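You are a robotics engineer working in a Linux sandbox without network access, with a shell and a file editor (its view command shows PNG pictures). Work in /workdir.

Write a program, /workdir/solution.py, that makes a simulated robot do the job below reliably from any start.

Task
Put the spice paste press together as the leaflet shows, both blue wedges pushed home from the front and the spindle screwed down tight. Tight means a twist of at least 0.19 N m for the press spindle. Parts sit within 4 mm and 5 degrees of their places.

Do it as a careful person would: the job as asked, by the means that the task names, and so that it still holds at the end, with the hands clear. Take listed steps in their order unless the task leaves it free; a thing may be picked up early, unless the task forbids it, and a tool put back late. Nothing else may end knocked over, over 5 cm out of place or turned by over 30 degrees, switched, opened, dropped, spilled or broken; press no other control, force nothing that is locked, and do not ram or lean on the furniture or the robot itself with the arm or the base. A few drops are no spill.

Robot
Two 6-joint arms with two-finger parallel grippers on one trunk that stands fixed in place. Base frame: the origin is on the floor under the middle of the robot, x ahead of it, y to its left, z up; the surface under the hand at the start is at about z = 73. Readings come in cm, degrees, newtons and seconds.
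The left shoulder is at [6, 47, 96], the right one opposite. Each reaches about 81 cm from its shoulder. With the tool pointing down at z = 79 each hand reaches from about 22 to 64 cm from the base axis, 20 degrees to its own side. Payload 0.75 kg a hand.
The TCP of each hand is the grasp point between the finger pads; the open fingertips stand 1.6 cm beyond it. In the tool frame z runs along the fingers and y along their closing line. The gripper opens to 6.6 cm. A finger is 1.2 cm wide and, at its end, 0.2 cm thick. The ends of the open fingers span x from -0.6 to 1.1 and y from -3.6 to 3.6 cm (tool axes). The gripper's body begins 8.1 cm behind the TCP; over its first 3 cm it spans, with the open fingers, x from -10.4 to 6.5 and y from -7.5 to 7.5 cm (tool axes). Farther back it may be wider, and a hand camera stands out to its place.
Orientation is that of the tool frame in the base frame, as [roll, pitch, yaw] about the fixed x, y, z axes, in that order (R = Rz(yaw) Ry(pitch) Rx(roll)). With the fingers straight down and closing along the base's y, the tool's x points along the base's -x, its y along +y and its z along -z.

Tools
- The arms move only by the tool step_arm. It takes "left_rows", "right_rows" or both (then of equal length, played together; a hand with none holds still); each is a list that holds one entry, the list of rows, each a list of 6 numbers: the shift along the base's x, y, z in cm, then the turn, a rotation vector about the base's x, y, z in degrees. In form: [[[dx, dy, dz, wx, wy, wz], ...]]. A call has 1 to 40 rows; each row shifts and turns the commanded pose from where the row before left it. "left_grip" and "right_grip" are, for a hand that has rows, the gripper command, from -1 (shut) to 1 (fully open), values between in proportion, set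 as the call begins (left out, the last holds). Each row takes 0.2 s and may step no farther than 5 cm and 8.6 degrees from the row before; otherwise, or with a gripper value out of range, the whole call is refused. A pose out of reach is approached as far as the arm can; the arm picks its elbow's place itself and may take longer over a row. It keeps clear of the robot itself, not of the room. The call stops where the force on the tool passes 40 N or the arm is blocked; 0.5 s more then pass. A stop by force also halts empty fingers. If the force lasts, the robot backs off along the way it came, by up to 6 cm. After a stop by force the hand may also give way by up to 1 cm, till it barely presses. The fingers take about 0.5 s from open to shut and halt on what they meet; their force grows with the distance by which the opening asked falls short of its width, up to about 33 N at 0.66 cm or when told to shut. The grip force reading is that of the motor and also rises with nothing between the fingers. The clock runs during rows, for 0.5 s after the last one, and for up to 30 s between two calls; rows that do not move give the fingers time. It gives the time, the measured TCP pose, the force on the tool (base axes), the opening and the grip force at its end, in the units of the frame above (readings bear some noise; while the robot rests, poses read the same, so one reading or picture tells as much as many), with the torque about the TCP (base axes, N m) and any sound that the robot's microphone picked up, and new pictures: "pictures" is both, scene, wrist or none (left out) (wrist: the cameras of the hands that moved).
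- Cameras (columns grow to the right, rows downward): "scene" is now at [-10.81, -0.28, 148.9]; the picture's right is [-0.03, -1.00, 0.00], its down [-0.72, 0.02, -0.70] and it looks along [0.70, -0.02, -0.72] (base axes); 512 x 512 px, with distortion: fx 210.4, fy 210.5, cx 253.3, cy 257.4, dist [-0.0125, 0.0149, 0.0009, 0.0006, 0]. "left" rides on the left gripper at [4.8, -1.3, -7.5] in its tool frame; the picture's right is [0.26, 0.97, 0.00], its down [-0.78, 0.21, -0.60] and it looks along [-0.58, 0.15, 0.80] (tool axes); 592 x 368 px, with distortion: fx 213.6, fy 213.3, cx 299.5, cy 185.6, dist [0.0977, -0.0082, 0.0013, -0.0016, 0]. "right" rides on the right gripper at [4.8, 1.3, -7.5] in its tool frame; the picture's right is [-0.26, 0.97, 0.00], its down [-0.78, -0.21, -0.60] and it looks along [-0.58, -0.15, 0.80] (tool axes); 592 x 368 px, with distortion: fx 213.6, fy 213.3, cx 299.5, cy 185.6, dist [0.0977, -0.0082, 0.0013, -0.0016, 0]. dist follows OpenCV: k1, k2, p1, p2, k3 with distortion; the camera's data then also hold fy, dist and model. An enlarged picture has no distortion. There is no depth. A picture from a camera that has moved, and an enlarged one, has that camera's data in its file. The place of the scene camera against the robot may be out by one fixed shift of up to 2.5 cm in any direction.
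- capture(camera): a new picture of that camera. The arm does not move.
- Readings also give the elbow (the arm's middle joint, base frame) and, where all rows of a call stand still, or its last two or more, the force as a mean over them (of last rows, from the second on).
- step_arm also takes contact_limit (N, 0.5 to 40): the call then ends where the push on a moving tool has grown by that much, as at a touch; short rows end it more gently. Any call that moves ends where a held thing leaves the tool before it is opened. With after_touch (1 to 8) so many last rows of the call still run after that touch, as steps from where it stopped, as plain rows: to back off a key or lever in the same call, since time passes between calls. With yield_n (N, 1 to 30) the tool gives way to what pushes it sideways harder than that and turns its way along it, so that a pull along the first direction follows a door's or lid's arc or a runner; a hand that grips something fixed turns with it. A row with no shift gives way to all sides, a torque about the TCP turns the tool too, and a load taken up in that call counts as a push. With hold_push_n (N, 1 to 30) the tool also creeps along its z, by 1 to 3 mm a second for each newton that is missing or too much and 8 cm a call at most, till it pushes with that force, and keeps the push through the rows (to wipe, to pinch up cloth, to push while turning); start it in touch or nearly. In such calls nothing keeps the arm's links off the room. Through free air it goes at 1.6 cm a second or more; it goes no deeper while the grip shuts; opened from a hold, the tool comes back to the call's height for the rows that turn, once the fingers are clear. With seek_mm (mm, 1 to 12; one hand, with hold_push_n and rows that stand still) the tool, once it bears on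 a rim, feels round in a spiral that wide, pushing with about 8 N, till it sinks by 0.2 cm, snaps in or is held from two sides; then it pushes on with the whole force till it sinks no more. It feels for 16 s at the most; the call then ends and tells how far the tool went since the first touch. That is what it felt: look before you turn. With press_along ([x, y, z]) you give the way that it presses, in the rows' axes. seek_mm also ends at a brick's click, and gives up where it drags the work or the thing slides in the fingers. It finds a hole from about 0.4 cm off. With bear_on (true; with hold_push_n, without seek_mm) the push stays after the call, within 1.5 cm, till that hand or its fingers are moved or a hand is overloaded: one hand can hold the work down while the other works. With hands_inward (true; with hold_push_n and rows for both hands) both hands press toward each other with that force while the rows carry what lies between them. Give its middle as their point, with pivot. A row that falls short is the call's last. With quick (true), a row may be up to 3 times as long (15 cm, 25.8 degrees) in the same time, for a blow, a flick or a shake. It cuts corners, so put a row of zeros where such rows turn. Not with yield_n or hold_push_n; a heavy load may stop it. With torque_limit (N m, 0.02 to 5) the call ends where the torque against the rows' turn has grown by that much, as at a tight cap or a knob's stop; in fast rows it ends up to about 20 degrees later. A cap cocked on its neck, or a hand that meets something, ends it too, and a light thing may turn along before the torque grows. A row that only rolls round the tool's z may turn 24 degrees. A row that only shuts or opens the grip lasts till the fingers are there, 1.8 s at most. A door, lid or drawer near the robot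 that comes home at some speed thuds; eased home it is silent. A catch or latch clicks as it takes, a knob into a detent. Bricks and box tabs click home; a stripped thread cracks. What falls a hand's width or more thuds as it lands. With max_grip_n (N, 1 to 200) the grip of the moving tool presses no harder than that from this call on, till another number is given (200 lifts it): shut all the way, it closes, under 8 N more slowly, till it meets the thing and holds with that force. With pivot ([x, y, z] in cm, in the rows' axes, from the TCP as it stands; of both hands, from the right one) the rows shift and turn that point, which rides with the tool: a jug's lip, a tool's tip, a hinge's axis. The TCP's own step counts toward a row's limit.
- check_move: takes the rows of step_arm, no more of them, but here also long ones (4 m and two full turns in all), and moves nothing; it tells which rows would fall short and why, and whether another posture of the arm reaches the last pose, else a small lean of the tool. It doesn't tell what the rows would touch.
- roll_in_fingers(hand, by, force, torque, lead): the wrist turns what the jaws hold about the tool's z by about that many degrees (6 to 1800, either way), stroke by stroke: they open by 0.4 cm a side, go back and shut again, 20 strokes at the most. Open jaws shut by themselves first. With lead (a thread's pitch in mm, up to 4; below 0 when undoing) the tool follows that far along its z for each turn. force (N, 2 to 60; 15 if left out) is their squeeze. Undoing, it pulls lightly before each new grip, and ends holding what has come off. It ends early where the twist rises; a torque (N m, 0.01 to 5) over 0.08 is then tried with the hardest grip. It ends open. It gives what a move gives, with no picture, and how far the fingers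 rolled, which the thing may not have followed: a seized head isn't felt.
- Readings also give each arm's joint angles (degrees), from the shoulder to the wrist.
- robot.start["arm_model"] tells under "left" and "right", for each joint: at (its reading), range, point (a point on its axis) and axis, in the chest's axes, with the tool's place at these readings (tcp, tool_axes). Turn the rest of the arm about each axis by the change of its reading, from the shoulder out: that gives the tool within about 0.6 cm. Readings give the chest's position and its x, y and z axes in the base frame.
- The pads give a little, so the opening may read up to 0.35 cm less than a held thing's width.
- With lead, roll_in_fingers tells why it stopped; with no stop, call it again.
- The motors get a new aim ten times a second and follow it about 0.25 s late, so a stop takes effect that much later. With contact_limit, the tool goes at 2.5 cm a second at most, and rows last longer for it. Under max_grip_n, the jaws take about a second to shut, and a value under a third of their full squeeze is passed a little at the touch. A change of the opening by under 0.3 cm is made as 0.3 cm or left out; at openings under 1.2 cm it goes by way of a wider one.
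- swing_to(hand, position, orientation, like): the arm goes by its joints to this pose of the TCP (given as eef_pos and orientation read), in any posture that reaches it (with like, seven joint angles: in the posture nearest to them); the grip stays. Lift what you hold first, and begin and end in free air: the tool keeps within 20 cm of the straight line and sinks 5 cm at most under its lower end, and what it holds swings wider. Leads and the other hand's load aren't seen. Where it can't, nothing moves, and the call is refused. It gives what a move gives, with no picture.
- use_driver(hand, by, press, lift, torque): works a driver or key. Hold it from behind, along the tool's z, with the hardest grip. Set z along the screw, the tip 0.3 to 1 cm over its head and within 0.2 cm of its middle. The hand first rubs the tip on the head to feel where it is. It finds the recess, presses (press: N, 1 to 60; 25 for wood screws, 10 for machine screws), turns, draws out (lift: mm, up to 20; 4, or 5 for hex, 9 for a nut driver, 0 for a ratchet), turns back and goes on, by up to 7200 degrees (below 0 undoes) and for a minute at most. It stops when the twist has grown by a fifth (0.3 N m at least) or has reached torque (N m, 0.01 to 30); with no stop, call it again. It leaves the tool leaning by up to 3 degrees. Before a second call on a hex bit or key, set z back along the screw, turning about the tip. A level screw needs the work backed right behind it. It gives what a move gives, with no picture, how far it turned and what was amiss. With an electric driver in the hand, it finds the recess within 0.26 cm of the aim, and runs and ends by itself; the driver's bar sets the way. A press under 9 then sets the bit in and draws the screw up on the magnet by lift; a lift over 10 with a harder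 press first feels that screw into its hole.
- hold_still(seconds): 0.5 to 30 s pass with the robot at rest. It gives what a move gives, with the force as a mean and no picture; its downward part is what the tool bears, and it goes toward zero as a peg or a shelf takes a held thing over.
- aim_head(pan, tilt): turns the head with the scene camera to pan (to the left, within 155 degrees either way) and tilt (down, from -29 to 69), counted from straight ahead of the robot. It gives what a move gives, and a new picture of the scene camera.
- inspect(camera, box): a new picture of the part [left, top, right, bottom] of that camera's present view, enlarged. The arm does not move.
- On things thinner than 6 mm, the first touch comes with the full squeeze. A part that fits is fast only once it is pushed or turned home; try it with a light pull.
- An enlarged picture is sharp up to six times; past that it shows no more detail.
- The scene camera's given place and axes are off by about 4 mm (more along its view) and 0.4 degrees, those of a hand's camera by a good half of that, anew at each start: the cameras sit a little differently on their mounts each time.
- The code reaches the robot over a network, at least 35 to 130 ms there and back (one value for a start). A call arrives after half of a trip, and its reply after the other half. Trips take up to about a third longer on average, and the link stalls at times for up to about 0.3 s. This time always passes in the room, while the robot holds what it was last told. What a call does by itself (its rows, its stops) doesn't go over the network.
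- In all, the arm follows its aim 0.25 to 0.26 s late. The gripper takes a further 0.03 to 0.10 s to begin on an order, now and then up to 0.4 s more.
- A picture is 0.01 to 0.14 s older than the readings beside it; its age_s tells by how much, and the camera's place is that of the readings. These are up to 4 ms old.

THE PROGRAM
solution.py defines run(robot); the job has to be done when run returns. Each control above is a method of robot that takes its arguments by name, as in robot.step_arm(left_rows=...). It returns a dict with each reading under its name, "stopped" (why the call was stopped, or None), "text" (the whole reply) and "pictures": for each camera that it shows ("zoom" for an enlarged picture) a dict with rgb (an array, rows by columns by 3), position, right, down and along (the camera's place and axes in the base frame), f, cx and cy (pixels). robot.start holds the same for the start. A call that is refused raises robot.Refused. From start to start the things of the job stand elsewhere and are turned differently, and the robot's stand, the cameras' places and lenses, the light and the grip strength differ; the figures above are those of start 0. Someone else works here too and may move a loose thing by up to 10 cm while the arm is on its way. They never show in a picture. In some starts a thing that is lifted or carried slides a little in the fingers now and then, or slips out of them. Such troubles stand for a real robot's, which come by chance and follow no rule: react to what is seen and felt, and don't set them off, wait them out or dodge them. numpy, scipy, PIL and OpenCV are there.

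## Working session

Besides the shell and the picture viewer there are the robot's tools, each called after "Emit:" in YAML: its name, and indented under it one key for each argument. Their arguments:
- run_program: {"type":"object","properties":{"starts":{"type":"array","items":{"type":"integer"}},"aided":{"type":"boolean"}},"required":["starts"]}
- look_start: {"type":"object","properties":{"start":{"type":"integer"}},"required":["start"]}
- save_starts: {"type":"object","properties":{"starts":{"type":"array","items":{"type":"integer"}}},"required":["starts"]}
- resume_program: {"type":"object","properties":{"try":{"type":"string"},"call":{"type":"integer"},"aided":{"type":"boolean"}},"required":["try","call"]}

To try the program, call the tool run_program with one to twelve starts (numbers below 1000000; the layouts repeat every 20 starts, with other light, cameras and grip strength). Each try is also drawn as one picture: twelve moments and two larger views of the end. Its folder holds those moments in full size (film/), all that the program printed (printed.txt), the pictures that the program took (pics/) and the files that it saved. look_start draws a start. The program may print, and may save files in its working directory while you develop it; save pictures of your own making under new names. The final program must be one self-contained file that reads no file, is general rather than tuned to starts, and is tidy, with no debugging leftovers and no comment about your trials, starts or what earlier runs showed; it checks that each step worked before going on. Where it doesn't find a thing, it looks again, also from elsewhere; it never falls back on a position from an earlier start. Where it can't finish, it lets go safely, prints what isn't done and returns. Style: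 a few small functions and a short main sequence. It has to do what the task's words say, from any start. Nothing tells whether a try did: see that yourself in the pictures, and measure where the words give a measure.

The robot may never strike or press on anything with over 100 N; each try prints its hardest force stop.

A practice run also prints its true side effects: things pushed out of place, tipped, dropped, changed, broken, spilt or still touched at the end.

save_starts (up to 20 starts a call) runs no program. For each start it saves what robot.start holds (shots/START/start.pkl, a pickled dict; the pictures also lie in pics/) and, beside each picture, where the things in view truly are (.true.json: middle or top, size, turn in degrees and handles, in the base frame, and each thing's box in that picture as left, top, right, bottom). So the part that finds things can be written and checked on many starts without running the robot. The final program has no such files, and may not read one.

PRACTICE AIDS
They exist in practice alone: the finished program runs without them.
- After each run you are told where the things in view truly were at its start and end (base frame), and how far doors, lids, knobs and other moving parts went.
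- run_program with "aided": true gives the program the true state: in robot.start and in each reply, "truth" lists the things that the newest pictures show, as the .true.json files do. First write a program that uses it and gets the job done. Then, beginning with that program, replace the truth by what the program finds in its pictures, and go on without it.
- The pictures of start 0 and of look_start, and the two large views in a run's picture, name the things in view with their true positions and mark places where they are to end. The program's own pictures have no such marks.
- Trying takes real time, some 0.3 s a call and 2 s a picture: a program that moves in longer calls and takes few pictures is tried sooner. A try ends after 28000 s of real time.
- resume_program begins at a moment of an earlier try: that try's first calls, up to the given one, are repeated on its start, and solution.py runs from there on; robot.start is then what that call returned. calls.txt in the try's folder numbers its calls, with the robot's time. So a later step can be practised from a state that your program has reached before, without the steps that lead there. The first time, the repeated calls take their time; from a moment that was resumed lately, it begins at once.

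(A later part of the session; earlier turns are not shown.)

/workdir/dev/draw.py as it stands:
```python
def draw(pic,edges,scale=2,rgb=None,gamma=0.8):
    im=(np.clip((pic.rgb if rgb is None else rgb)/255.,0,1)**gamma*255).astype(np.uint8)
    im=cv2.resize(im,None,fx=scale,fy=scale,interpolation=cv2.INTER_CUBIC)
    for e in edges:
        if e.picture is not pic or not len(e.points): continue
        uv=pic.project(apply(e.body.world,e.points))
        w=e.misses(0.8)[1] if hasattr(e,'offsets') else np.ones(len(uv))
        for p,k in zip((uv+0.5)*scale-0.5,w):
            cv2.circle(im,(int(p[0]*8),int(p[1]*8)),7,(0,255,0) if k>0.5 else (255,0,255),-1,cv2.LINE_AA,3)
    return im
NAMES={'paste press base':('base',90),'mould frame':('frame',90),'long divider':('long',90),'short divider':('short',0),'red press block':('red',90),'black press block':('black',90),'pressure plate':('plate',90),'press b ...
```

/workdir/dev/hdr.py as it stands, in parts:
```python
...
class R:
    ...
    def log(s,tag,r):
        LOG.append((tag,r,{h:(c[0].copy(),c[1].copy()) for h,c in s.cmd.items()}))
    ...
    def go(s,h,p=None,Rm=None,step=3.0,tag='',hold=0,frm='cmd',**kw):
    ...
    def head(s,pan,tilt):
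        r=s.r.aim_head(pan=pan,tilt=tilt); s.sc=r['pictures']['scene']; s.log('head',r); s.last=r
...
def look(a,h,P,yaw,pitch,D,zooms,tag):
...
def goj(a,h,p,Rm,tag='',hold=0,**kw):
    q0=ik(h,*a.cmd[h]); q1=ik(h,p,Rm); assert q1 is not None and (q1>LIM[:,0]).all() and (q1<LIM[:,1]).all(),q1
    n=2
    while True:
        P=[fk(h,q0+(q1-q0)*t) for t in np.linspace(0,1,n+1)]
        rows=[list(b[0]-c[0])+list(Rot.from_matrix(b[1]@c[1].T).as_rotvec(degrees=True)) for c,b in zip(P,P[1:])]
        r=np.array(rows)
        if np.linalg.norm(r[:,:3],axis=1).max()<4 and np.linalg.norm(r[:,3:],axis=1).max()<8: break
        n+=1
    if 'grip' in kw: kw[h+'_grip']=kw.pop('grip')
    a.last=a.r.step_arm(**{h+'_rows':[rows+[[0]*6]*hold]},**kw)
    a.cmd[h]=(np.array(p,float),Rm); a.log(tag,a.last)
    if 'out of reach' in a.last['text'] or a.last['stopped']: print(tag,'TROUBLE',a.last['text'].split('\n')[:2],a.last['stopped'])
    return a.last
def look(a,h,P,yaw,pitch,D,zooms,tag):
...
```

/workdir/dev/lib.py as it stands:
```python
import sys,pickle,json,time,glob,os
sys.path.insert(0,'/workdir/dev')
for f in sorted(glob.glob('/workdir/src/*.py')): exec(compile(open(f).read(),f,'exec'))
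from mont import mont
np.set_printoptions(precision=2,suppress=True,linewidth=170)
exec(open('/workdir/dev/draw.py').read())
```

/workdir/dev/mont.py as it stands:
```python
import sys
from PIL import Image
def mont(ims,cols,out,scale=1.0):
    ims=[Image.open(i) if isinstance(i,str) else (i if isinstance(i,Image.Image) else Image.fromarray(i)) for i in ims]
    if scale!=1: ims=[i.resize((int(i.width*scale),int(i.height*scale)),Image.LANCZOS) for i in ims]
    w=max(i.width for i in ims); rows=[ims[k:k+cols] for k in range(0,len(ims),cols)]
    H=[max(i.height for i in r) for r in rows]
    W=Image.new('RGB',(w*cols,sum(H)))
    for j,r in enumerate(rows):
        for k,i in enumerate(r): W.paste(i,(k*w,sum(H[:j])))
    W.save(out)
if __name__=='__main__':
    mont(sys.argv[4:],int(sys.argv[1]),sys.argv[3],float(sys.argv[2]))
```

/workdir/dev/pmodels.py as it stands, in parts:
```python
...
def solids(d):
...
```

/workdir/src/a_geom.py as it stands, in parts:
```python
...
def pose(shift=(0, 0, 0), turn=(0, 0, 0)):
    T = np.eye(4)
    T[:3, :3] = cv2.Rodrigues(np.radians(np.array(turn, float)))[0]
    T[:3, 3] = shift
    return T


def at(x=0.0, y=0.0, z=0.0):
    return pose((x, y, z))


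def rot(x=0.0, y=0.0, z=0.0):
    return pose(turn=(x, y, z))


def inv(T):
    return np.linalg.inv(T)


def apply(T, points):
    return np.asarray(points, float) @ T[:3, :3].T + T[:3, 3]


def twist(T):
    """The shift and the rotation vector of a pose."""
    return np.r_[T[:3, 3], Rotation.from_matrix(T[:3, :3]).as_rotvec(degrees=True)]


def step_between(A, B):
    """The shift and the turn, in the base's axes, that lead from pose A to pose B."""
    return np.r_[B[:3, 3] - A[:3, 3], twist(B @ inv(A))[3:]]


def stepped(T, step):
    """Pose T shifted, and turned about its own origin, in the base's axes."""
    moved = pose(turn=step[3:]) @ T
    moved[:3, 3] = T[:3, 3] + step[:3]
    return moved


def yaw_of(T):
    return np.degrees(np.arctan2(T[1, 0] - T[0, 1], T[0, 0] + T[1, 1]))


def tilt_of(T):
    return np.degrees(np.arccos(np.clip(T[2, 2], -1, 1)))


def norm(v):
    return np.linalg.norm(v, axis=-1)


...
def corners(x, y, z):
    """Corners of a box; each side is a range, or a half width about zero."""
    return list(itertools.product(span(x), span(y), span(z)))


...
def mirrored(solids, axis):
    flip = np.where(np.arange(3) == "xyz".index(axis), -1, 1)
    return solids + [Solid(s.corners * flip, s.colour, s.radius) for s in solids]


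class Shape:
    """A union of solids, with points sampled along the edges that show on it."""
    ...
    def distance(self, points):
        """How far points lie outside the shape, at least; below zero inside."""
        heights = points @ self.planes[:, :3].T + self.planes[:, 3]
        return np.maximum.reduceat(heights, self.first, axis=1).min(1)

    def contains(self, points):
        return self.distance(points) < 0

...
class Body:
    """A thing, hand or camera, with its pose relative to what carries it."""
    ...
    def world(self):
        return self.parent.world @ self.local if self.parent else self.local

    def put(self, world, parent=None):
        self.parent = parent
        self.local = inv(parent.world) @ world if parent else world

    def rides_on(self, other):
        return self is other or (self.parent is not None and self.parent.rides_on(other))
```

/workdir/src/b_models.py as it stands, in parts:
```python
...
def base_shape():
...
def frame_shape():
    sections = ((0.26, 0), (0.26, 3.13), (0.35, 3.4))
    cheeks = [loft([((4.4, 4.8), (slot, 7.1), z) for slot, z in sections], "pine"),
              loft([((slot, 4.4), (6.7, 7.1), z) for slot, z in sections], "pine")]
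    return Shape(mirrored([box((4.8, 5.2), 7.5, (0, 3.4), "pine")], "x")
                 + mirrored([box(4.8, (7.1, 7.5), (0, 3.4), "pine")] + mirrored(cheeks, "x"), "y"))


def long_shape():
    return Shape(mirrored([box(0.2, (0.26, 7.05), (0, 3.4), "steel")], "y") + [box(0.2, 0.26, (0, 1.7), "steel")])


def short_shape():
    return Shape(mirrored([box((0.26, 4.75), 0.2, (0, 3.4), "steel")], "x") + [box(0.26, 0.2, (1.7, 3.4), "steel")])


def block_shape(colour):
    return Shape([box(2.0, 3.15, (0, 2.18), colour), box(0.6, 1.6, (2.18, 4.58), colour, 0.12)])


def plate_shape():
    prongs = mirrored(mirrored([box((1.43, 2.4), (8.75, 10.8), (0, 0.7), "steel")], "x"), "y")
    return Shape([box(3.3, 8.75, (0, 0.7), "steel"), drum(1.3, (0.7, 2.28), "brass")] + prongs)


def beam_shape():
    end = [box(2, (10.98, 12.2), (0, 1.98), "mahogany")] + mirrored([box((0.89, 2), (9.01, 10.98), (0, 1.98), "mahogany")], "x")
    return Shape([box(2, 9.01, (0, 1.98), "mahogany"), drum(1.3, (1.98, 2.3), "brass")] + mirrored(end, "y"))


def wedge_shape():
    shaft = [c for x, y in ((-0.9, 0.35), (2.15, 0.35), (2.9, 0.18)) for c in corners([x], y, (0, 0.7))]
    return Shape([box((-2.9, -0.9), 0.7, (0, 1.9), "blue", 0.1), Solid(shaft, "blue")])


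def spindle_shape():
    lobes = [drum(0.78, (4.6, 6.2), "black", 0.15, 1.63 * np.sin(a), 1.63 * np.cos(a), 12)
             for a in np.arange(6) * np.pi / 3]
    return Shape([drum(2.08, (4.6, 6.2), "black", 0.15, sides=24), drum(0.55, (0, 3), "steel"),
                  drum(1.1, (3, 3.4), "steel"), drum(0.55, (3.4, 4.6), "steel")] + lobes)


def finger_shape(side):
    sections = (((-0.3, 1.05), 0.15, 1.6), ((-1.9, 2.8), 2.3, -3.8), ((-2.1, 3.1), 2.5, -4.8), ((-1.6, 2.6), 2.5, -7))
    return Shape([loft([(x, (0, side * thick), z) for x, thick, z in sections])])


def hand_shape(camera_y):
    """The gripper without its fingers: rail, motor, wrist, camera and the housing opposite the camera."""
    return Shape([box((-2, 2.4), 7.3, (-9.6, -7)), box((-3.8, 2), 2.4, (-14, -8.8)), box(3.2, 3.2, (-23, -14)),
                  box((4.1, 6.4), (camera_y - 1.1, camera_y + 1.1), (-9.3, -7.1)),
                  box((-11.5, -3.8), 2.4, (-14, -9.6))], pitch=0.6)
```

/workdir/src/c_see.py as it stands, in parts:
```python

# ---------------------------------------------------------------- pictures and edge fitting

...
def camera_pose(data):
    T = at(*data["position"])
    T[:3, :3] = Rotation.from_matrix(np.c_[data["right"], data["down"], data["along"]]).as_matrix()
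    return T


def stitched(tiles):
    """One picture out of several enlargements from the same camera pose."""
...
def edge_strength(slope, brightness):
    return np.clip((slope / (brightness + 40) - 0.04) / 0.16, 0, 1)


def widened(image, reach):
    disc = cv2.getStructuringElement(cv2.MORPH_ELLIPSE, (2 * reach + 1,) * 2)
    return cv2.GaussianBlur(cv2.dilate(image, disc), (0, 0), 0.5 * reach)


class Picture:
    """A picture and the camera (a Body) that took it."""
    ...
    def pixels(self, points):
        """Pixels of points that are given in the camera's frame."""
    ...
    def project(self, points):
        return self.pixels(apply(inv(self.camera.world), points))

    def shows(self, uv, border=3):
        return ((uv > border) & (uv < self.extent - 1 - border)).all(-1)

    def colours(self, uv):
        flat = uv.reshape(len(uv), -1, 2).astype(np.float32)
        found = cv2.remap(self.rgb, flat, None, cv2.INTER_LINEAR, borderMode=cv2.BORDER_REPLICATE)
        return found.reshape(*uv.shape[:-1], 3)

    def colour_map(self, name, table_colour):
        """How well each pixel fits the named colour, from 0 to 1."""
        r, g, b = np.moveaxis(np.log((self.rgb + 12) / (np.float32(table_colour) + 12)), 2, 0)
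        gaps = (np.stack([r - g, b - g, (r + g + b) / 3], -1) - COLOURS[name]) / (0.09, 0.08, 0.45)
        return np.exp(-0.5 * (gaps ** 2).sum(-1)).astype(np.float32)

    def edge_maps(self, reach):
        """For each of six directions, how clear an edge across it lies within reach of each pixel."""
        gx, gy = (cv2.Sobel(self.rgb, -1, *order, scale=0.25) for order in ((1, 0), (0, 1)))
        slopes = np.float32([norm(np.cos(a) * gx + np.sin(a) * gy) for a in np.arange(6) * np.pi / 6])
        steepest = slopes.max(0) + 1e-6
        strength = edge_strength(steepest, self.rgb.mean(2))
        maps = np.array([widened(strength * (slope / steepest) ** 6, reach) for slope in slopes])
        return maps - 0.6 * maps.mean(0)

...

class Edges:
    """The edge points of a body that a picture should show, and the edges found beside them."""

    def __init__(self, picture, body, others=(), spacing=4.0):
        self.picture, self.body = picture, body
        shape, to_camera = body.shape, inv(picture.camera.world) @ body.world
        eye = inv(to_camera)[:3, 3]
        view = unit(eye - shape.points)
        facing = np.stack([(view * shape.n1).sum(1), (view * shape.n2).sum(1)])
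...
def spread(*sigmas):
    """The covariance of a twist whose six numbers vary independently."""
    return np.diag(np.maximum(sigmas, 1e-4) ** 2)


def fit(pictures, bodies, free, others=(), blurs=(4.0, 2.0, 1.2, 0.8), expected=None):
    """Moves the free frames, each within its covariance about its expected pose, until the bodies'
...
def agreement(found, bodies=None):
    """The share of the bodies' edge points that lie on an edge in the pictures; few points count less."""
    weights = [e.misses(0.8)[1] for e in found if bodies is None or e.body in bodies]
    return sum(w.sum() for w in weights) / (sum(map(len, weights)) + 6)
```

```bash
cd /workdir && python3 - <<'E'
s=open('src/c_see.py').read()
old=s[s.index('    def edge_maps(self, reach):'):s.index('class Edges:')]
new='''    def edge_maps(self, reach, known=()):
        """For each of six directions, how clear an edge across it lies within reach of each pixel.
        The known edges are left out."""
        gx, gy = (cv2.Sobel(self.rgb, -1, *order, scale=0.25) for order in ((1, 0), (0, 1)))
        slopes = np.float32([norm(np.cos(a) * gx + np.sin(a) * gy) for a in np.arange(6) * np.pi / 6])
        steepest = slopes.max(0) + 1e-6
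        strength = edge_strength(steepest, self.rgb.mean(2))
        for uv in (uv for edges in known for uv in edges.uv):
            cv2.circle(strength, np.round(uv).astype(int).tolist(), 3, 0, -1)
        maps = np.array([widened(strength * (slope / steepest) ** 6, reach) for slope in slopes])
        return maps - 0.6 * maps.mean(0)

    def rate(self, maps, uv, normals):
        """How well each row of edge points lies on the edge maps; rare directions count more."""
        direction = np.round(np.arctan2(normals[:, 1], normals[:, 0]) * 6 / np.pi).astype(int) % 6
        weight = np.bincount(direction)[direction] ** -0.5
        u, v = np.moveaxis(np.clip(uv + 0.5, 0, self.extent - 1).astype(np.int32), -1, 0)
        return (maps[direction, v, u] * self.shows(uv)) @ weight / weight.sum()


'''
s=s.replace(old,new)
s+='''

def likely_twists(picture, bodies, others, frame, cov, count=3):
    """Searches the frame's covariance for the twists that lay the bodies best on the picture's edges."""
    found = [Edges(picture, b, [*bodies, *others], spacing=7) for b in bodies]
    points = np.vstack([apply(inv(frame.world) @ e.body.world, e.points) for e in found])
    if len(points) < 10:
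        return np.zeros((1, 6))
    few = slice(None, None, len(points) // 200 + 1)
    points, normals = points[few], np.vstack([e.normal for e in found])[few]
    sign = -1 if picture.camera.rides_on(frame) else 1
    random, twists = np.random.default_rng(0), np.zeros((1, 6))
    for scale, reach in ((1.3, 9), (0.3, 4)):
        twists = np.vstack([twists, np.resize(twists, (3000, 6)) + scale * random.multivariate_normal(np.zeros(6), cov, 3000)])
        moved = points + sign * (twists[:, None, :3] + np.cross(np.radians(twists[:, None, 3:]), points))
        score = picture.rate(picture.edge_maps(reach), picture.project(apply(frame.world, moved)), normals)
        twists = twists[np.argsort(0.003 * (twists @ np.linalg.inv(cov) * twists).sum(1) - score)[:40]]
    return distinct(twists, lambda a, b: norm(a[:3] - b[:3]) + 0.2 * norm(a[3:] - b[3:]) > 0.8, count)


def likely_poses(picture, maps, body, attitudes, places, count=6):
    """The poses, out of the attitudes at the places, that lay the body best on the edge maps."""
    rated, to_camera = [], inv(picture.camera.world)
    tiles = np.unique(places[:, :2] // 36, axis=0, return_inverse=True)[1].ravel()
    for tile, attitude in itertools.product(set(tiles), attitudes):
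        near = places[tiles == tile]
        e = Edges(picture, Body(body.name, body.shape, at(*near.mean(0)) @ attitude))
        if len(e.points) >= 10:
            few = slice(None, None, len(e.points) // 70 + 1)
            seen = np.float32(apply(to_camera @ attitude, e.points[few])) + np.float32(near @ to_camera[:3, :3].T)[:, None]
            score = picture.rate(maps, picture.pixels(seen), e.normal[few])
            rated += [(score[i], at(*near[i]) @ attitude) for i in np.argsort(-score)[:10]]
    poses = [T for _, T in sorted(rated, key=lambda r: -r[0])]
    return distinct(poses, lambda A, B: norm(apply(A, body.shape.corners) - apply(B, body.shape.corners)).max() > 1.7, count)


def distinct(ranked, differ, count):
    chosen = []
    for item in ranked:
        if len(chosen) < count and all(differ(item, other) for other in chosen):
            chosen.append(item)
    return chosen
'''
open('src/c_see.py','w').write(s)
E
cat >> src/b_models.py <<'E'


class Thing(Body):
    """Something on the table. Its turns about z are those that leave it looking the same; its rests
    are the ways it can lie; a grip is a point for the pads, the axis they close along, and the width."""

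    def __init__(self, name, shape, turns=(0, 180), rests=(np.eye(4),), grips=()):
        super().__init__(name, shape, margin=-0.02)
        self.turns, self.rests, self.grips = turns, rests, grips


class Part(Thing):
    """A part that goes to its seat on its host. It comes from the way out; at the entry, that far
    out, it first meets its guides."""

    def __init__(self, name, shape, host, seat, entry, way_out=(0, 0, 1), **more):
        super().__init__(name, shape, **more)
        self.host, self.seat, self.entry, self.way_out = host, at(*seat), entry, np.array(way_out)

    def goal(self, gap=0.0, turn=0.0):
        """The pose so far before the seat."""
        return self.host.world @ self.seat @ at(*gap * self.way_out) @ rot(z=turn)


X, Y, Z = np.eye(3)


def press_parts():
    """The base, and the parts in the leaflet's order."""
    base = Thing("base", base_shape(), grips=[((0, y, z), axis, width) for y in (-10, 10) for z in (5.3, 6, 6.7)
                                              for axis, width in ((Y, 2.2), (X, 2.6))])
    frame = Part("mould frame", frame_shape(), base, (0, 0, 3.4), 1.05,
                 grips=[((x, y, 3.2), X, 0.8) for x in (-4.8, 4.8) for y in (-2.5, 2.5)]
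                 + [((x, y, 3.2), Y, 0.8) for x in (-2.2, 2.2) for y in (-7.1, 7.1)])
    long = Part("long divider", long_shape(), frame, (0, 0, 0), 3.4, grips=[((0, y, 3.2), X, 0.4) for y in (-2.4, 2.4)])
    short = Part("short divider", short_shape(), frame, (0, 0, 0), 3.4, grips=[((x, 0, 3.2), Y, 0.4) for x in (-2.1, 2.1)])
    blocks = [Part(colour + " block", block_shape(colour), frame, (x, y, 0), 3.4, grips=[((0, 0, 4.3), X, 1.2)])
              for colour, y in (("red", 3.45), ("black", -3.45)) for x in (2.3, -2.3)]
    plate = Part("pressure plate", plate_shape(), base, (0, 0, 8.0), 3.2, grips=[((0, 0, 2.65), axis, 2.6) for axis in (X, Y)])
    beam = Part("beam", beam_shape(), base, (0, 0, 11.2), 4.2, grips=[((0, 0, 2.0), X, 4.0)])
    wedges = [Part("wedge", wedge_shape(), base, (0.1, y, 13.2), 3.8, -X, turns=(0,), grips=[((-2, 0, 1.75), Y, 1.4)])
              for y in (-10, 10)]
    spindle = Part("spindle", spindle_shape(), beam, (0, 0, -0.9), 3.2, turns=range(0, 360, 60), rests=[at(z=1)],
                   grips=[((0, 0, 5.7), axis, width) for axis, width in ((X, 4.2), (Y, 4.8))])
    return base, [frame, long, short, *blocks, plate, beam, *wedges, spindle]
E
cat > src/d_arm.py <<'E'


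# ---------------------------------------------------------------- the arms

LINKS = ((0, 0, 0), (0, 0, 0), (5.955, 0, 30), (0, 0, 30), (0, 0, 0), (0, 0, 0))
AXES = np.array([Z, Y, Y, Z, Y, Z])
TOOL = 19.97                                            # from the wrist's centre to the TCP
LIMITS = np.array([(-170, -100, 24, -165, 12, -170), (170, 68, 170, 165, 122, 170)])
FRICTION = np.array([0.2, 1.2, 0.45, 0.3, 0.3, 0.22])   # how far each joint trails its command, in degrees
OPEN = 6.6
# What may be wrong in an arm's readings: each joint's zero, its sag under load, the arm's place against
# the scene camera, the camera's place on the hand, and a rest that holds only nearby.
ERRORS = np.r_[[1.3] * 6, [1.2] * 6, [1.3] * 3, [0.15] * 3, 0.25, 0.25, 0.25, 0.6, 0.6, 0.6]


class Arm:
    """An arm's kinematics, its command, and what its camera has taught about its readings."""

    def __init__(self, side, start):
        self.side, self.held = side, None
        self.shoulder = np.add(start["chest position"], start["arm_model"][side]["point"][1])
        self.hand = Body(side + " hand", hand_shape(-1.3 if side == "left" else 1.3), margin=0.6)
        self.fingers = [Body("finger", finger_shape(s), parent=self.hand, margin=0.2) for s in (1, -1)]
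        self.grasp = Body("grasp", parent=self.hand)
        self.errors, self.cov = np.zeros(len(ERRORS)), np.diag(ERRORS ** 2)
        self.read(start)
        self.command, self.bias, self.learnt_at = self.joints, np.zeros(6), self.joints

    def read(self, reading):
        self.reported = at(*reading[self.side + "_eef_pos"])
        self.reported[:3, :3] = Rotation.from_euler("xyz", reading[self.side + "_orientation"], degrees=True).as_matrix()
        self.joints, self.width = self.inverse(self.reported), reading[self.side + "_width"]
        self.hand.local = self.reported @ self.correction(self.joints)
        for finger, sign in zip(self.fingers, (1, -1)):
            finger.local = at(y=sign * self.width / 2)

    def links(self, joints):
        """The frames of the six joints and of the tool."""
        frames = [at(*self.shoulder)]
        for link, axis, angle in zip(LINKS, AXES, joints):
            frames.append(frames[-1] @ pose(link, axis * angle))
        return np.array(frames[1:] + [frames[-1] @ at(z=TOOL)])

    def inverse(self, T):
        wrist = T[:3, 3] - TOOL * T[:3, 2] - self.shoulder
        upper, fore, crook = norm(LINKS[2]), LINKS[3][2], np.arctan2(LINKS[2][0], LINKS[2][2])
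        elbow = np.arccos(np.clip((wrist @ wrist - upper ** 2 - fore ** 2) / (2 * upper * fore), -1, 1))
        lean = np.arctan2(norm(wrist[:2]), wrist[2]) - np.arctan2(fore * np.sin(elbow), upper + fore * np.cos(elbow))
        arm = np.degrees([np.arctan2(wrist[1], wrist[0]), lean - crook, elbow + crook])
        R = (rot(z=arm[0]) @ rot(y=arm[1] + arm[2])).T @ T
        return np.r_[arm, np.degrees(np.arctan2([R[1, 2], norm(R[:2, 2]), R[2, 1]], [R[0, 2], R[2, 2], -R[2, 0]]))]

    def effects(self, joints):
        """How each of the errors moves the tool, in the tool's own axes."""
        frames = self.links(joints)
        tcp, R = frames[6, :3, 3], frames[6, :3, :3]
        axes = np.einsum("nij,nj->ni", frames[:6, :3, :3], AXES)
        turns = np.c_[np.radians(np.cross(axes, tcp - frames[:6, :3, 3])) @ R, axes @ R].T
        levers = -np.cross(axes, tcp - 10 * R[:, 2] - frames[:6, :3, 3])[:, 2] / (40, 40, 30, 10, 10, 10)
        return np.c_[turns, turns * levers, np.r_[R.T, np.zeros((3, 3))], np.eye(6, 3), np.eye(6)]

    def correction(self, joints):
        error = self.effects(joints) @ self.errors
        return pose(error[:3], error[3:])

    def pose_at(self, joints):
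        return self.links(joints)[6] @ self.correction(joints)

    def joints_for(self, T):
        """The joints' readings that truly put the tool at T."""
        joints = self.inverse(T)
        for _ in range(2):
            joints = self.inverse(T @ inv(self.correction(joints)))
        return joints

    def slack(self, T):
        """How many degrees the joints stay within their limits with the tool at T."""
        for solve in (self.inverse, self.joints_for):
            joints = solve(T)
            slack = min((joints - LIMITS[0]).min(), (LIMITS[1] - joints).min())
            if slack < -12:
                break
        return slack

    def doubt(self):
        """The covariance of the hand's pose, grown with the way it has come since the last look."""
        kept = np.exp(-0.02 - norm(self.joints - self.learnt_at) / 60)
        scale = np.r_[np.ones(len(ERRORS) - 6), np.full(6, kept)]
        self.errors, self.learnt_at = self.errors * scale, self.joints
        self.cov = self.cov * np.outer(scale, scale) + np.diag((1 - scale ** 2) * ERRORS ** 2)
        self.hand.local = self.reported @ self.correction(self.joints)
        H = self.effects(self.joints)
        return H @ self.cov @ H.T

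    def learn(self, cov):
        """Takes over the hand's pose as a picture has shown it, with its covariance."""
        H = self.effects(self.joints)
        before = H @ self.cov @ H.T
        gain = self.cov @ H.T @ np.linalg.inv(before)
        self.errors = self.errors + gain @ (twist(inv(self.reported) @ self.hand.local) - H @ self.errors)
        self.cov = self.cov - gain @ (before - cov) @ gain.T

    def rows(self, path):
        """The rows that lead the joints along the path; the first takes up their friction."""
        way = path[-1] - self.joints
        lead = self.bias + FRICTION * np.sign(way) * (abs(way) > 0.2 * FRICTION)
        poses = [self.links(joints)[6] for joints in (self.command, *(path + lead))]
        self.command = path[-1] + lead
        return [step_between(A, B).tolist() for A, B in zip(poses, poses[1:])]

    def shapes(self, T, width):
        """The gripper's shapes and their poses with the tool at T."""
        return [(self.hand.shape, T)] + [(f.shape, T @ at(y=s * width / 2)) for f, s in zip(self.fingers, (1, -1))]
E
cat > /tmp/an.py <<'E'
exec(open('dev/lib.py').read())
r=pickle.load(open('shots/0/start.pkl','rb'))
a=Arm('left',r); print(a.joints,r['left_joint angles'],twist(inv(a.reported)@a.links(a.joints)[6]))
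a=Arm('right',r); print(a.joints,r['right_joint angles'])
t=time.time()
for i in range(100): a.slack(a.hand.world)
print(time.time()-t, np.sqrt(np.diag(a.doubt())))
E
python3 /tmp/an.py
```

```text
[-42.83  16.27  79.74   0.03  84.69 -42.73] [42.8, 16.3, 0.0, 79.8, 0.0, 84.7, 42.6] [ 0. -0.  0. -0.  0. -0.]
[51.33 13.57 74.85 -0.06 92.31 51.23] [51.3, 13.6, 0.0, 74.8, 0.0, 92.3, 51.1]
0.05957627296447754 [1.65 1.61 2.11 2.44 2.14 1.93]
```

```bash
cd /workdir && cat > src/e_cell.py <<'E'


# ---------------------------------------------------------------- the robot and what it knows of the table

TABLE = 73.0
BOARD = 0.8
FIELD = (27, 80), (-52, 52)                             # the part of the table that is searched
AT_REST = spread(0.1, 0.1, 0, 0, 0, 0.6)                # how far things may be off since the last look
MOUNTED = spread(0.04, 0.04, 0.03, 0.15, 0.15, 0.3)
GRIPPED = spread(0.05, 0.03, 0.05, 0.3, 0.5, 0.3)
SLIPPED = spread(0.4, 0.15, 0.4, 1.5, 5, 2)
GOOD = 0.47                                             # the agreement of a right fit is above this


class Lost(Failed):
    """A thing is not where it was taken to be."""


class Cell:
    def __init__(self, robot):
        self.robot = robot
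        self.arms = [Arm(side, robot.start) for side in ("left", "right")]
        self.base, self.parts = press_parts()
        self.boards = [Thing("board", Shape([box(12.5, 15, (0, BOARD), "oak")])) for _ in range(2)]
        self.things = []                                # those whose places are known
        self.head = self.wide = self.table_colour = None

    def read(self, reading):
        for arm in self.arms:
            arm.read(reading)
        return reading

    # -------- moving

    def move(self, goals, straight=True, pace=2.5, touching=False, **options):
        """Moves hands to their goals together, at so many cm a row."""
        longest = max(norm(np.reshape(step_between(A, B), (2, 3))) @ (1, 0.4)
                      for arm, T in goals.items() for A, B in itertools.pairwise(arm.poses_to(T, straight, 10)))
        paths = {arm: arm.path_to(T, straight, int(10 * longest / pace) + 1) for arm, T in goals.items()}
        rows = {arm.side + "_rows": arm.rows(path) + [[0] * 6] for arm, path in paths.items()}
        for first in range(0, len(next(iter(rows.values()))), 40):
            reading = self.read(self.robot.step_arm(**{k: [r[first:first + 40]] for k, r in rows.items()}, **options))
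            if reading["stopped"]:
                break
        for arm, path in paths.items():
            if reading["stopped"] or "out of reach" in reading["text"]:
                arm.command = arm.joints + arm.bias
            elif not touching:
                arm.bias = arm.bias + 0.7 * np.clip(path[-1] - arm.joints, -1.5, 1.5)
        return reading

    def reach(self, goals, within=0.15, tries=4, **options):
        """Moves hands through free air until the readings put them within so many cm of their goals."""
        for _ in range(tries):
            self.move(goals, **options)
            if all(distance(arm.hand.world, T) < within for arm, T in goals.items()):
                break

    def grip(self, widths):
        self.read(self.robot.step_arm(**{arm.side + "_rows": [[[0] * 6]] for arm in widths},
                                      **{arm.side + "_grip": 2 * min(w, OPEN) / OPEN - 1 for arm, w in widths.items()}))

    # -------- looking

    def robot_bodies(self):
        return [body for arm in self.arms for body in (arm.hand, *arm.fingers)]

    def enlarged(self, points):
        """An enlarged picture from the scene camera that shows all the points."""
        uv = np.clip(self.wide.project(points), 0, self.wide.extent - 1)
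        low, size = uv.min(0), np.ptp(uv, axis=0)
        counts = np.ceil(size / (0.46 * self.wide.focus)).astype(int)
        side = max((size / counts).max() + 3, self.wide.extent[0] / 7)
        tiles = []
        for cell in np.ndindex(*counts):
            corner = np.clip(low + (np.add(cell, 0.5)) * size / counts - side / 2, 0, self.wide.extent - side)
            box = np.r_[corner, corner + side].astype(int).tolist()
            tiles.append(self.robot.inspect(camera="scene", box=box)["pictures"]["zoom"])
        return Picture(stitched(tiles), self.head)

    def overview(self):
        return self.enlarged([(x, y, z) for x in (40, 72) for y in FIELD[1] for z in (TABLE, TABLE + 8)])

    def from_hand(self, arm):
        data = self.robot.capture(camera=arm.side)["pictures"][arm.side]
        return Picture(data, Body("camera", local=inv(arm.reported) @ camera_pose(data), parent=arm.hand))

    def freedom(self, thing):
        return MOUNTED if thing.parent else AT_REST

    def look(self, arm, around=None):
        """Corrects the hand's pose, its load's and those of the things in view by a picture from the hand,
        and one from the scene camera if a point to look around is given. Gives the edges."""
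        pictures = [self.from_hand(arm)]
        if around is not None:
            pictures.append(self.enlarged(around + np.array(corners(9, 14, 4))))
        cov = arm.doubt()
        standing = [t for t in self.things if not t.rides_on(arm.hand)]
        others = self.robot_bodies() + [t for t in self.things if t not in standing]
        expected = {arm.hand: arm.hand.local}
        if norm(np.sqrt(np.diag(cov)) * (1, 1, 0.5, 0.2, 0.2, 0.1)) > 0.25:
            best_fit(pictures[0], standing, others, arm.hand, cov)
        free = {arm.hand: cov} | {t: self.freedom(t) for t in standing if isinstance(t, Thing)}
        if arm.held:
            free[arm.grasp] = GRIPPED
        before = {frame: frame.local for frame in free} | expected
        found, left = fit(pictures, self.things, free, self.robot_bodies(), (2.0, 1.2, 0.8), expected)
        if agreement([e for e in found if e.picture is pictures[0]], standing) < GOOD:
            for frame, local in before.items():
                frame.local = local
            return []
        arm.learn(left[arm.hand])
        return found

    def support(self, places):
        """The places, each at the height of the board or table under it."""
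        places = np.c_[np.asarray(places)[:, :2], np.full(len(places), TABLE)]
        for board in (b for b in self.boards if b in self.things):
            places[board.shape.contains(apply(inv(board.world), places + (0, 0, BOARD / 2))), 2] += BOARD
        return places

    def find(self, thing, picture, depth=0.03):
        """Searches the scene picture for a thing that lies on the table or on a board."""
        others = [t for t in self.things if t is not thing]
        colour = picture.colour_map(thing.shape.solids[0].colour, self.table_colour)
        maps = picture.edge_maps(5, [Edges(picture, t, others, 2) for t in others]) * (0.2 + 0.8 * widened(colour, 6))
        places = self.support(list(itertools.product(*(np.arange(*side, 0.8) for side in FIELD))))
        attitudes = [rot(z=yaw) @ rest for rest in thing.rests for yaw in range(0, 360 // len(thing.turns), 10)]
        results = []
        for T in likely_poses(picture, maps, thing, attitudes, places):
            foot = Body("foot", local=at(*T[:3, 3]))
            thing.put(T, foot)
            found, _ = fit([picture], [thing], {foot: spread(1, 1, depth, 0, 0, 8)}, others + self.robot_bodies(), (6, 3, 1.5, 0.8))
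            if found and clearance([(thing.shape, thing.world)], others) > -0.3 - depth:
                results.append((agreement(found) + picture.rate(maps, found[0].uv, found[0].normal), agreement(found), thing.world))
        if not results or max(results, key=lambda r: r[0])[1] < GOOD:
            raise Lost(f"the {thing.name} was not found")
        thing.put(max(results, key=lambda r: r[0])[2])
        self.things = others + [thing]

    def survey(self):
        """Finds everything on the table, and with that the scene camera's height and tilt."""
        data = self.read(self.robot.aim_head(pan=0, tilt=50))["pictures"]["scene"]
        self.head = Body("head", local=camera_pose(data))
        self.wide = Picture(data, self.head)
        front = [(x, y, TABLE) for x in range(28, 42, 2) for y in range(-30, 31, 4)]
        self.table_colour = np.median(self.wide.colours(self.wide.project(front)), 0)
        picture, mount = self.overview(), {self.head: self.head.local}
        for thing in (self.base, *self.boards):
            self.find(thing, picture, depth=1.5)
        for thing in self.things:
            thing.put(at(*thing.world[:2, 3], TABLE) @ rot(z=(yaw_of(thing.world) + 90) % 180 - 90))
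        free = {self.head: spread(1.5, 1.5, 1.5, 0.4, 0.4, 0.4)} | {t: spread(1, 1, 0, 0, 0, 2) for t in self.things}
        fit([picture], self.things, free, blurs=(12, 8, 4, 2, 1.2, 0.8))
        for part in sorted(self.parts, key=lambda p: (p.shape.solids[0].colour == "steel", -len(p.shape.points))):
            self.find(part, picture)
        self.things += fixtures(self.parts, self.boards)
        fit([picture], self.things, free | {p: AT_REST for p in self.parts}, blurs=(2, 1.2, 0.8), expected=mount)
E
python3 - <<'E'
s=open('/workdir/src/c_see.py').read()
s=s.replace('''def likely_poses(''','''def best_fit(picture, bodies, others, frame, cov):
    """Moves one frame, from wherever in its covariance it may be, to where the bodies fit best."""
    expected, results = frame.local, []
    for change in likely_twists(picture, bodies, others, frame, cov):
        frame.local = expected @ pose(change[:3], change[3:])
        found, _ = fit([picture], bodies, {frame: cov}, others, (3, 1.5), {frame: expected})
        results.append((agreement(found), frame.local))
    quality, frame.local = max(results, key=lambda r: r[0])
    return quality


def likely_poses(''')
open('/workdir/src/c_see.py','w').write(s)
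s=open('/workdir/src/a_geom.py').read()
s=s.replace('''def yaw_of(T):''','''def distance(A, B):
    """How far two poses differ, in cm; ten degrees count as one cm."""
    return norm(norm(step_between(A, B).reshape(2, 3)) * (1, 0.1))


def yaw_of(T):''')
s+='''

def clearance(shapes, bodies):
    """The least gap, up to 3 cm, between shapes at their poses and the bodies."""
    gap = 3.0
    for (shape, T), body in itertools.product(shapes, bodies):
        across = inv(body.world) @ T
        if body.shape.distance(apply(across, [shape.middle]))[0] < shape.size + gap:
            gap = min(gap, body.shape.distance(apply(across, shape.probes)).min(),
                      shape.distance(apply(inv(across), body.shape.probes)).min())
    return gap
'''
open('/workdir/src/a_geom.py','w').write(s)
s=open('/workdir/src/d_arm.py').read()
s=s.replace('''    def rows(self, path):''','''    def path_to(self, T, straight, count):
        """Joint angles from here to T, along a straight line or as the joints go."""
        if not straight:
            return np.linspace(self.joints, self.joints_for(T), count + 1)
        way = step_between(self.hand.world, T)
        return np.array([self.joints] + [self.joints_for(stepped(self.hand.world, way * (k + 1) / count)) for k in range(count)])

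    def poses_to(self, T, straight, count):
        return [self.pose_at(joints) for joints in self.path_to(T, straight, count)]

    def rows(self, path):''')
open('/workdir/src/d_arm.py','w').write(s)
s=open('/workdir/src/b_models.py').read()
s+='''

def fixtures(parts, boards):
    """The rails that the dividers stand in and the spindle's holder, where those parts were found."""
    def rails(x, y, axis):
        return Shape(mirrored([box(x, y, (0, 1.05), "oak", 0.1)], axis))

    shapes = {"long divider": rails((0.22, 1.02), 5, "x"), "short divider": rails(3.5, (0.22, 1.02), "y"),
              "spindle": Shape(mirrored([box((0.6, 1.78), 1.78, (-1, 2.98), "oak")], "x")
                               + mirrored([box(0.6, (0.6, 1.78), (-1, 2.98), "oak")], "y"))}
    bodies = []
    for part in (p for p in parts if p.name in shapes):
        board = min(boards, key=lambda b: norm(b.world[:2, 3] - part.world[:2, 3]))
        yaw = yaw_of(board.world) + 90 * round((yaw_of(part.world) - yaw_of(board.world)) / 90)
        bodies.append(Body("fixture", shapes[part.name]))
        bodies[-1].put(at(*part.world[:3, 3]) @ rot(z=yaw), board)
    return bodies
'''
open('/workdir/src/b_models.py','w').write(s)
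E
cat > /tmp/an.py <<'E'
exec(open('dev/lib.py').read())
data=pickle.load(open('/tmp/survey.pkl','rb'))
class Fake:
    def __init__(s,k): s.start=pickle.load(open(f'runs/004_start{k}/views.pkl','rb'))[0]; s.start['arm_model']=pickle.load(open('shots/0/start.pkl','rb'))['arm_model']
    def aim_head(s,**k): return s.start
for s,(d,wide,truth,camT) in enumerate(data):
    c=Cell(Fake(s)); c.overview=lambda: Picture(d,c.head)
    t=time.time()
    try: c.survey()
    except Failed as e: print(e)
    M=c.head.local@inv(camT); out=''
    for th in [c.base]+c.parts:
        if th not in c.things: continue
        key=th.name.split()[0].replace('mould','frame').replace('pressure','plate')
        e=min((step_between(M@W,th.world) for n,W in truth if n==key),key=lambda e:norm(e[:3]))
        per=360/len(th.turns)
        out+=f' {key[:3]} {norm(e[:3]):.2f}/{abs((e[5]+per/2)%per-per/2):.1f}'
    print(s,round(time.time()-t),'dz %.2f tilt %.2f'%(apply(M,[[55,0,73]])[0,2]-73,tilt_of(M)),out,flush=True)
p=c.overview(); E,_=fit([p],c.things,{c.head:spread(0,0,0,0,0,0)},blurs=(.8,))
cv2.imwrite('/tmp/o.png',draw(p,E,1)[:,:,::-1])
E
python3 /tmp/an.py
```

```text
0 16 dz 0.12 tilt 0.05  bas 0.19/0.1 fra 0.17/0.1 lon 0.20/0.1 sho 0.20/0.1 red 0.14/0.3 red 0.18/0.6 bla 0.18/0.4 bla 0.16/0.4 pla 0.20/0.3 bea 0.15/0.4 wed 0.15/0.5 wed 0.16/0.4 spi 0.20/0.2
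the black block was not found
1 11 dz 0.04 tilt 0.62  bas 0.16/0.1 fra 0.07/0.2 red 1.15/0.5 red 1.19/0.7 bla 1.18/0.6 bea 0.95/0.1 spi 0.03/1.0
2 18 dz 0.16 tilt 0.12  bas 0.24/0.0 fra 0.21/0.1 lon 31.96/0.5 sho 0.24/0.1 red 0.24/0.4 red 0.29/0.3 bla 0.25/0.3 bla 0.23/0.3 pla 0.20/0.4 bea 0.18/0.4 wed 0.19/0.8 wed 0.20/0.4 spi 0.22/0.1
3 17 dz 0.14 tilt 0.01  bas 0.19/0.0 fra 0.20/0.1 lon 0.19/0.0 sho 33.46/0.8 red 0.21/0.3 red 0.20/0.2 bla 0.22/0.5 bla 0.19/0.3 pla 0.24/0.3 bea 0.18/0.3 wed 0.16/0.4 wed 0.15/0.1 spi 0.18/0.3
the board was not found
4 4 dz 0.69 tilt 0.50  bas 0.15/0.4
5 18 dz 0.13 tilt 0.06  bas 0.19/0.0 fra 0.12/0.1 lon 0.12/0.1 sho 0.12/0.1 red 0.21/0.0 red 0.19/0.1 bla 0.20/0.2 bla 0.21/0.1 pla 0.28/0.1 bea 0.19/0.1 wed 0.12/0.5 wed 0.12/0.6 spi 11.20/13.7
6 18 dz 0.14 tilt 0.16  bas 0.22/0.0 fra 0.15/0.4 lon 0.22/0.4 sho 0.21/0.4 red 0.22/0.1 red 0.26/0.1 bla 0.26/0.2 bla 0.25/0.1 pla 0.20/0.0 bea 0.18/0.0 wed 0.20/0.6 wed 0.18/0.8 spi 0.19/0.5
7 17 dz 0.11 tilt 0.34  bas 0.18/0.3 fra 0.28/0.1 lon 0.35/0.2 sho 0.36/0.0 red 1.14/0.2 red 1.12/0.3 bla 1.08/0.2 bla 1.11/0.1 pla 1.12/0.7 bea 0.98/0.7 wed 0.23/0.8 wed 0.20/0.5 spi 0.21/0.7
the board was not found
8 4 dz 1.33 tilt 0.25  bas 0.08/0.1
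9 17 dz 0.15 tilt 0.17  bas 0.24/0.0 fra 0.18/0.0 lon 0.23/0.1 sho 0.23/0.1 red 0.22/0.1 red 0.24/0.3 bla 0.27/0.1 bla 0.24/0.2 pla 0.19/0.2 bea 0.18/0.1 wed 0.19/0.3 wed 0.19/0.4 spi 0.20/0.8
```

```bash
cd /workdir && cat > /tmp/an2.py <<'E'
exec(open('dev/lib.py').read())
data=pickle.load(open('/tmp/survey.pkl','rb'))
ims=[]
for s in (4,8):
    d,wide,truth,camT=data[s]
    cam=Body('c',None,camera_pose(d)); p=Picture(d,cam); w=Picture(wide,cam)
    tab=np.median(w.colours(w.project([(x, y, TABLE) for x in range(28, 42, 2) for y in range(-30, 31, 4)])),0)
    ims.append(d['rgb'][100:470])
    ims.append((np.dstack([p.colour_map(c,tab) for c in('oak','steel','black')])*255).astype(np.uint8)[100:470])
mont(ims,1,'/tmp/o.png',0.8)
E
python3 /tmp/an2.py
```

```text
(no output)
```

View /tmp/o.png

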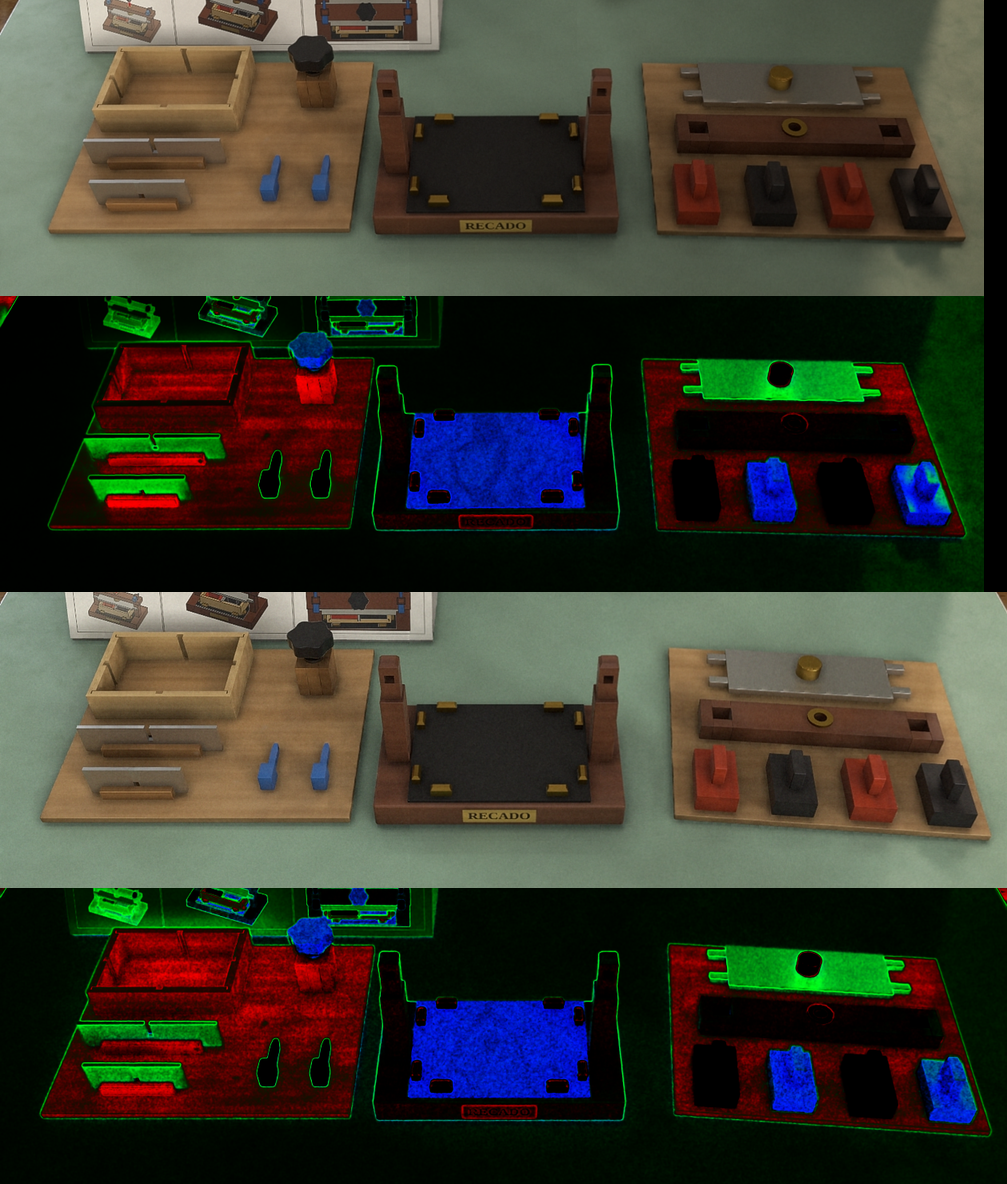

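```bash
cd /workdir && cat > /tmp/an2.py <<'E'
exec(open('dev/lib.py').read())
data=pickle.load(open('/tmp/survey.pkl','rb'))
for s in range(0,10,2):
    d,wide,truth,camT=data[s]
    cam=Body('c',None,camT); p=Picture(d,cam); w=Picture(wide,cam)
    tab=np.median(w.colours(w.project([(x, y, TABLE) for x in range(28, 42, 2) for y in range(-30, 31, 4)])),0)
    T=dict(truth)
    def col(P):
        l=np.log((np.median(p.colours(p.project(P)),0)+12)/(tab+12)); return np.array([l[0]-l[1],l[2]-l[1],l.mean()])
    print(col(apply(T['frame'],[(x,y,0) for x in range(-17,-8) for y in (-9,-8,-14,-15)])),col(apply(T['beam'],[(x,y,0) for x in range(-3,10) for y in (-13.5,13.5)])),col(apply(T['frame'],[(-5.2,y,z) for y in range(-7,7) for z in(1,2,3)])),col(apply(T['frame'],[(-4.8,y,3.4) for y in range(-7,7)])),col(apply(T['long'],[(-.2,y,z) for y in range(-7,7) for z in(1.5,2,3)])))
E
python3 /tmp/an2.py
```

```text
[ 0.35 -0.21 -0.08] [ 0.35 -0.21 -0.13] [ 0.33 -0.21 -0.17] [ 0.29 -0.18  0.19] [ 0.31 -0.07 -0.31]
[ 0.38 -0.2  -0.09] [ 0.38 -0.2  -0.11] [ 0.33 -0.22 -0.24] [ 0.3  -0.19  0.17] [ 0.32 -0.07 -0.34]
[ 0.36 -0.19  0.04] [ 0.38 -0.2  -0.23] [ 0.32 -0.19 -0.02] [ 0.28 -0.17  0.35] [ 0.29 -0.04 -0.13]
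[ 0.37 -0.22 -0.07] [ 0.38 -0.2  -0.16] [ 0.33 -0.2  -0.21] [ 0.29 -0.18  0.2 ] [ 0.32 -0.08 -0.32]
[ 0.37 -0.19 -0.11] [ 0.37 -0.21 -0.04] [ 0.31 -0.21 -0.26] [ 0.31 -0.19  0.12] [ 0.28 -0.04 -0.38]
```

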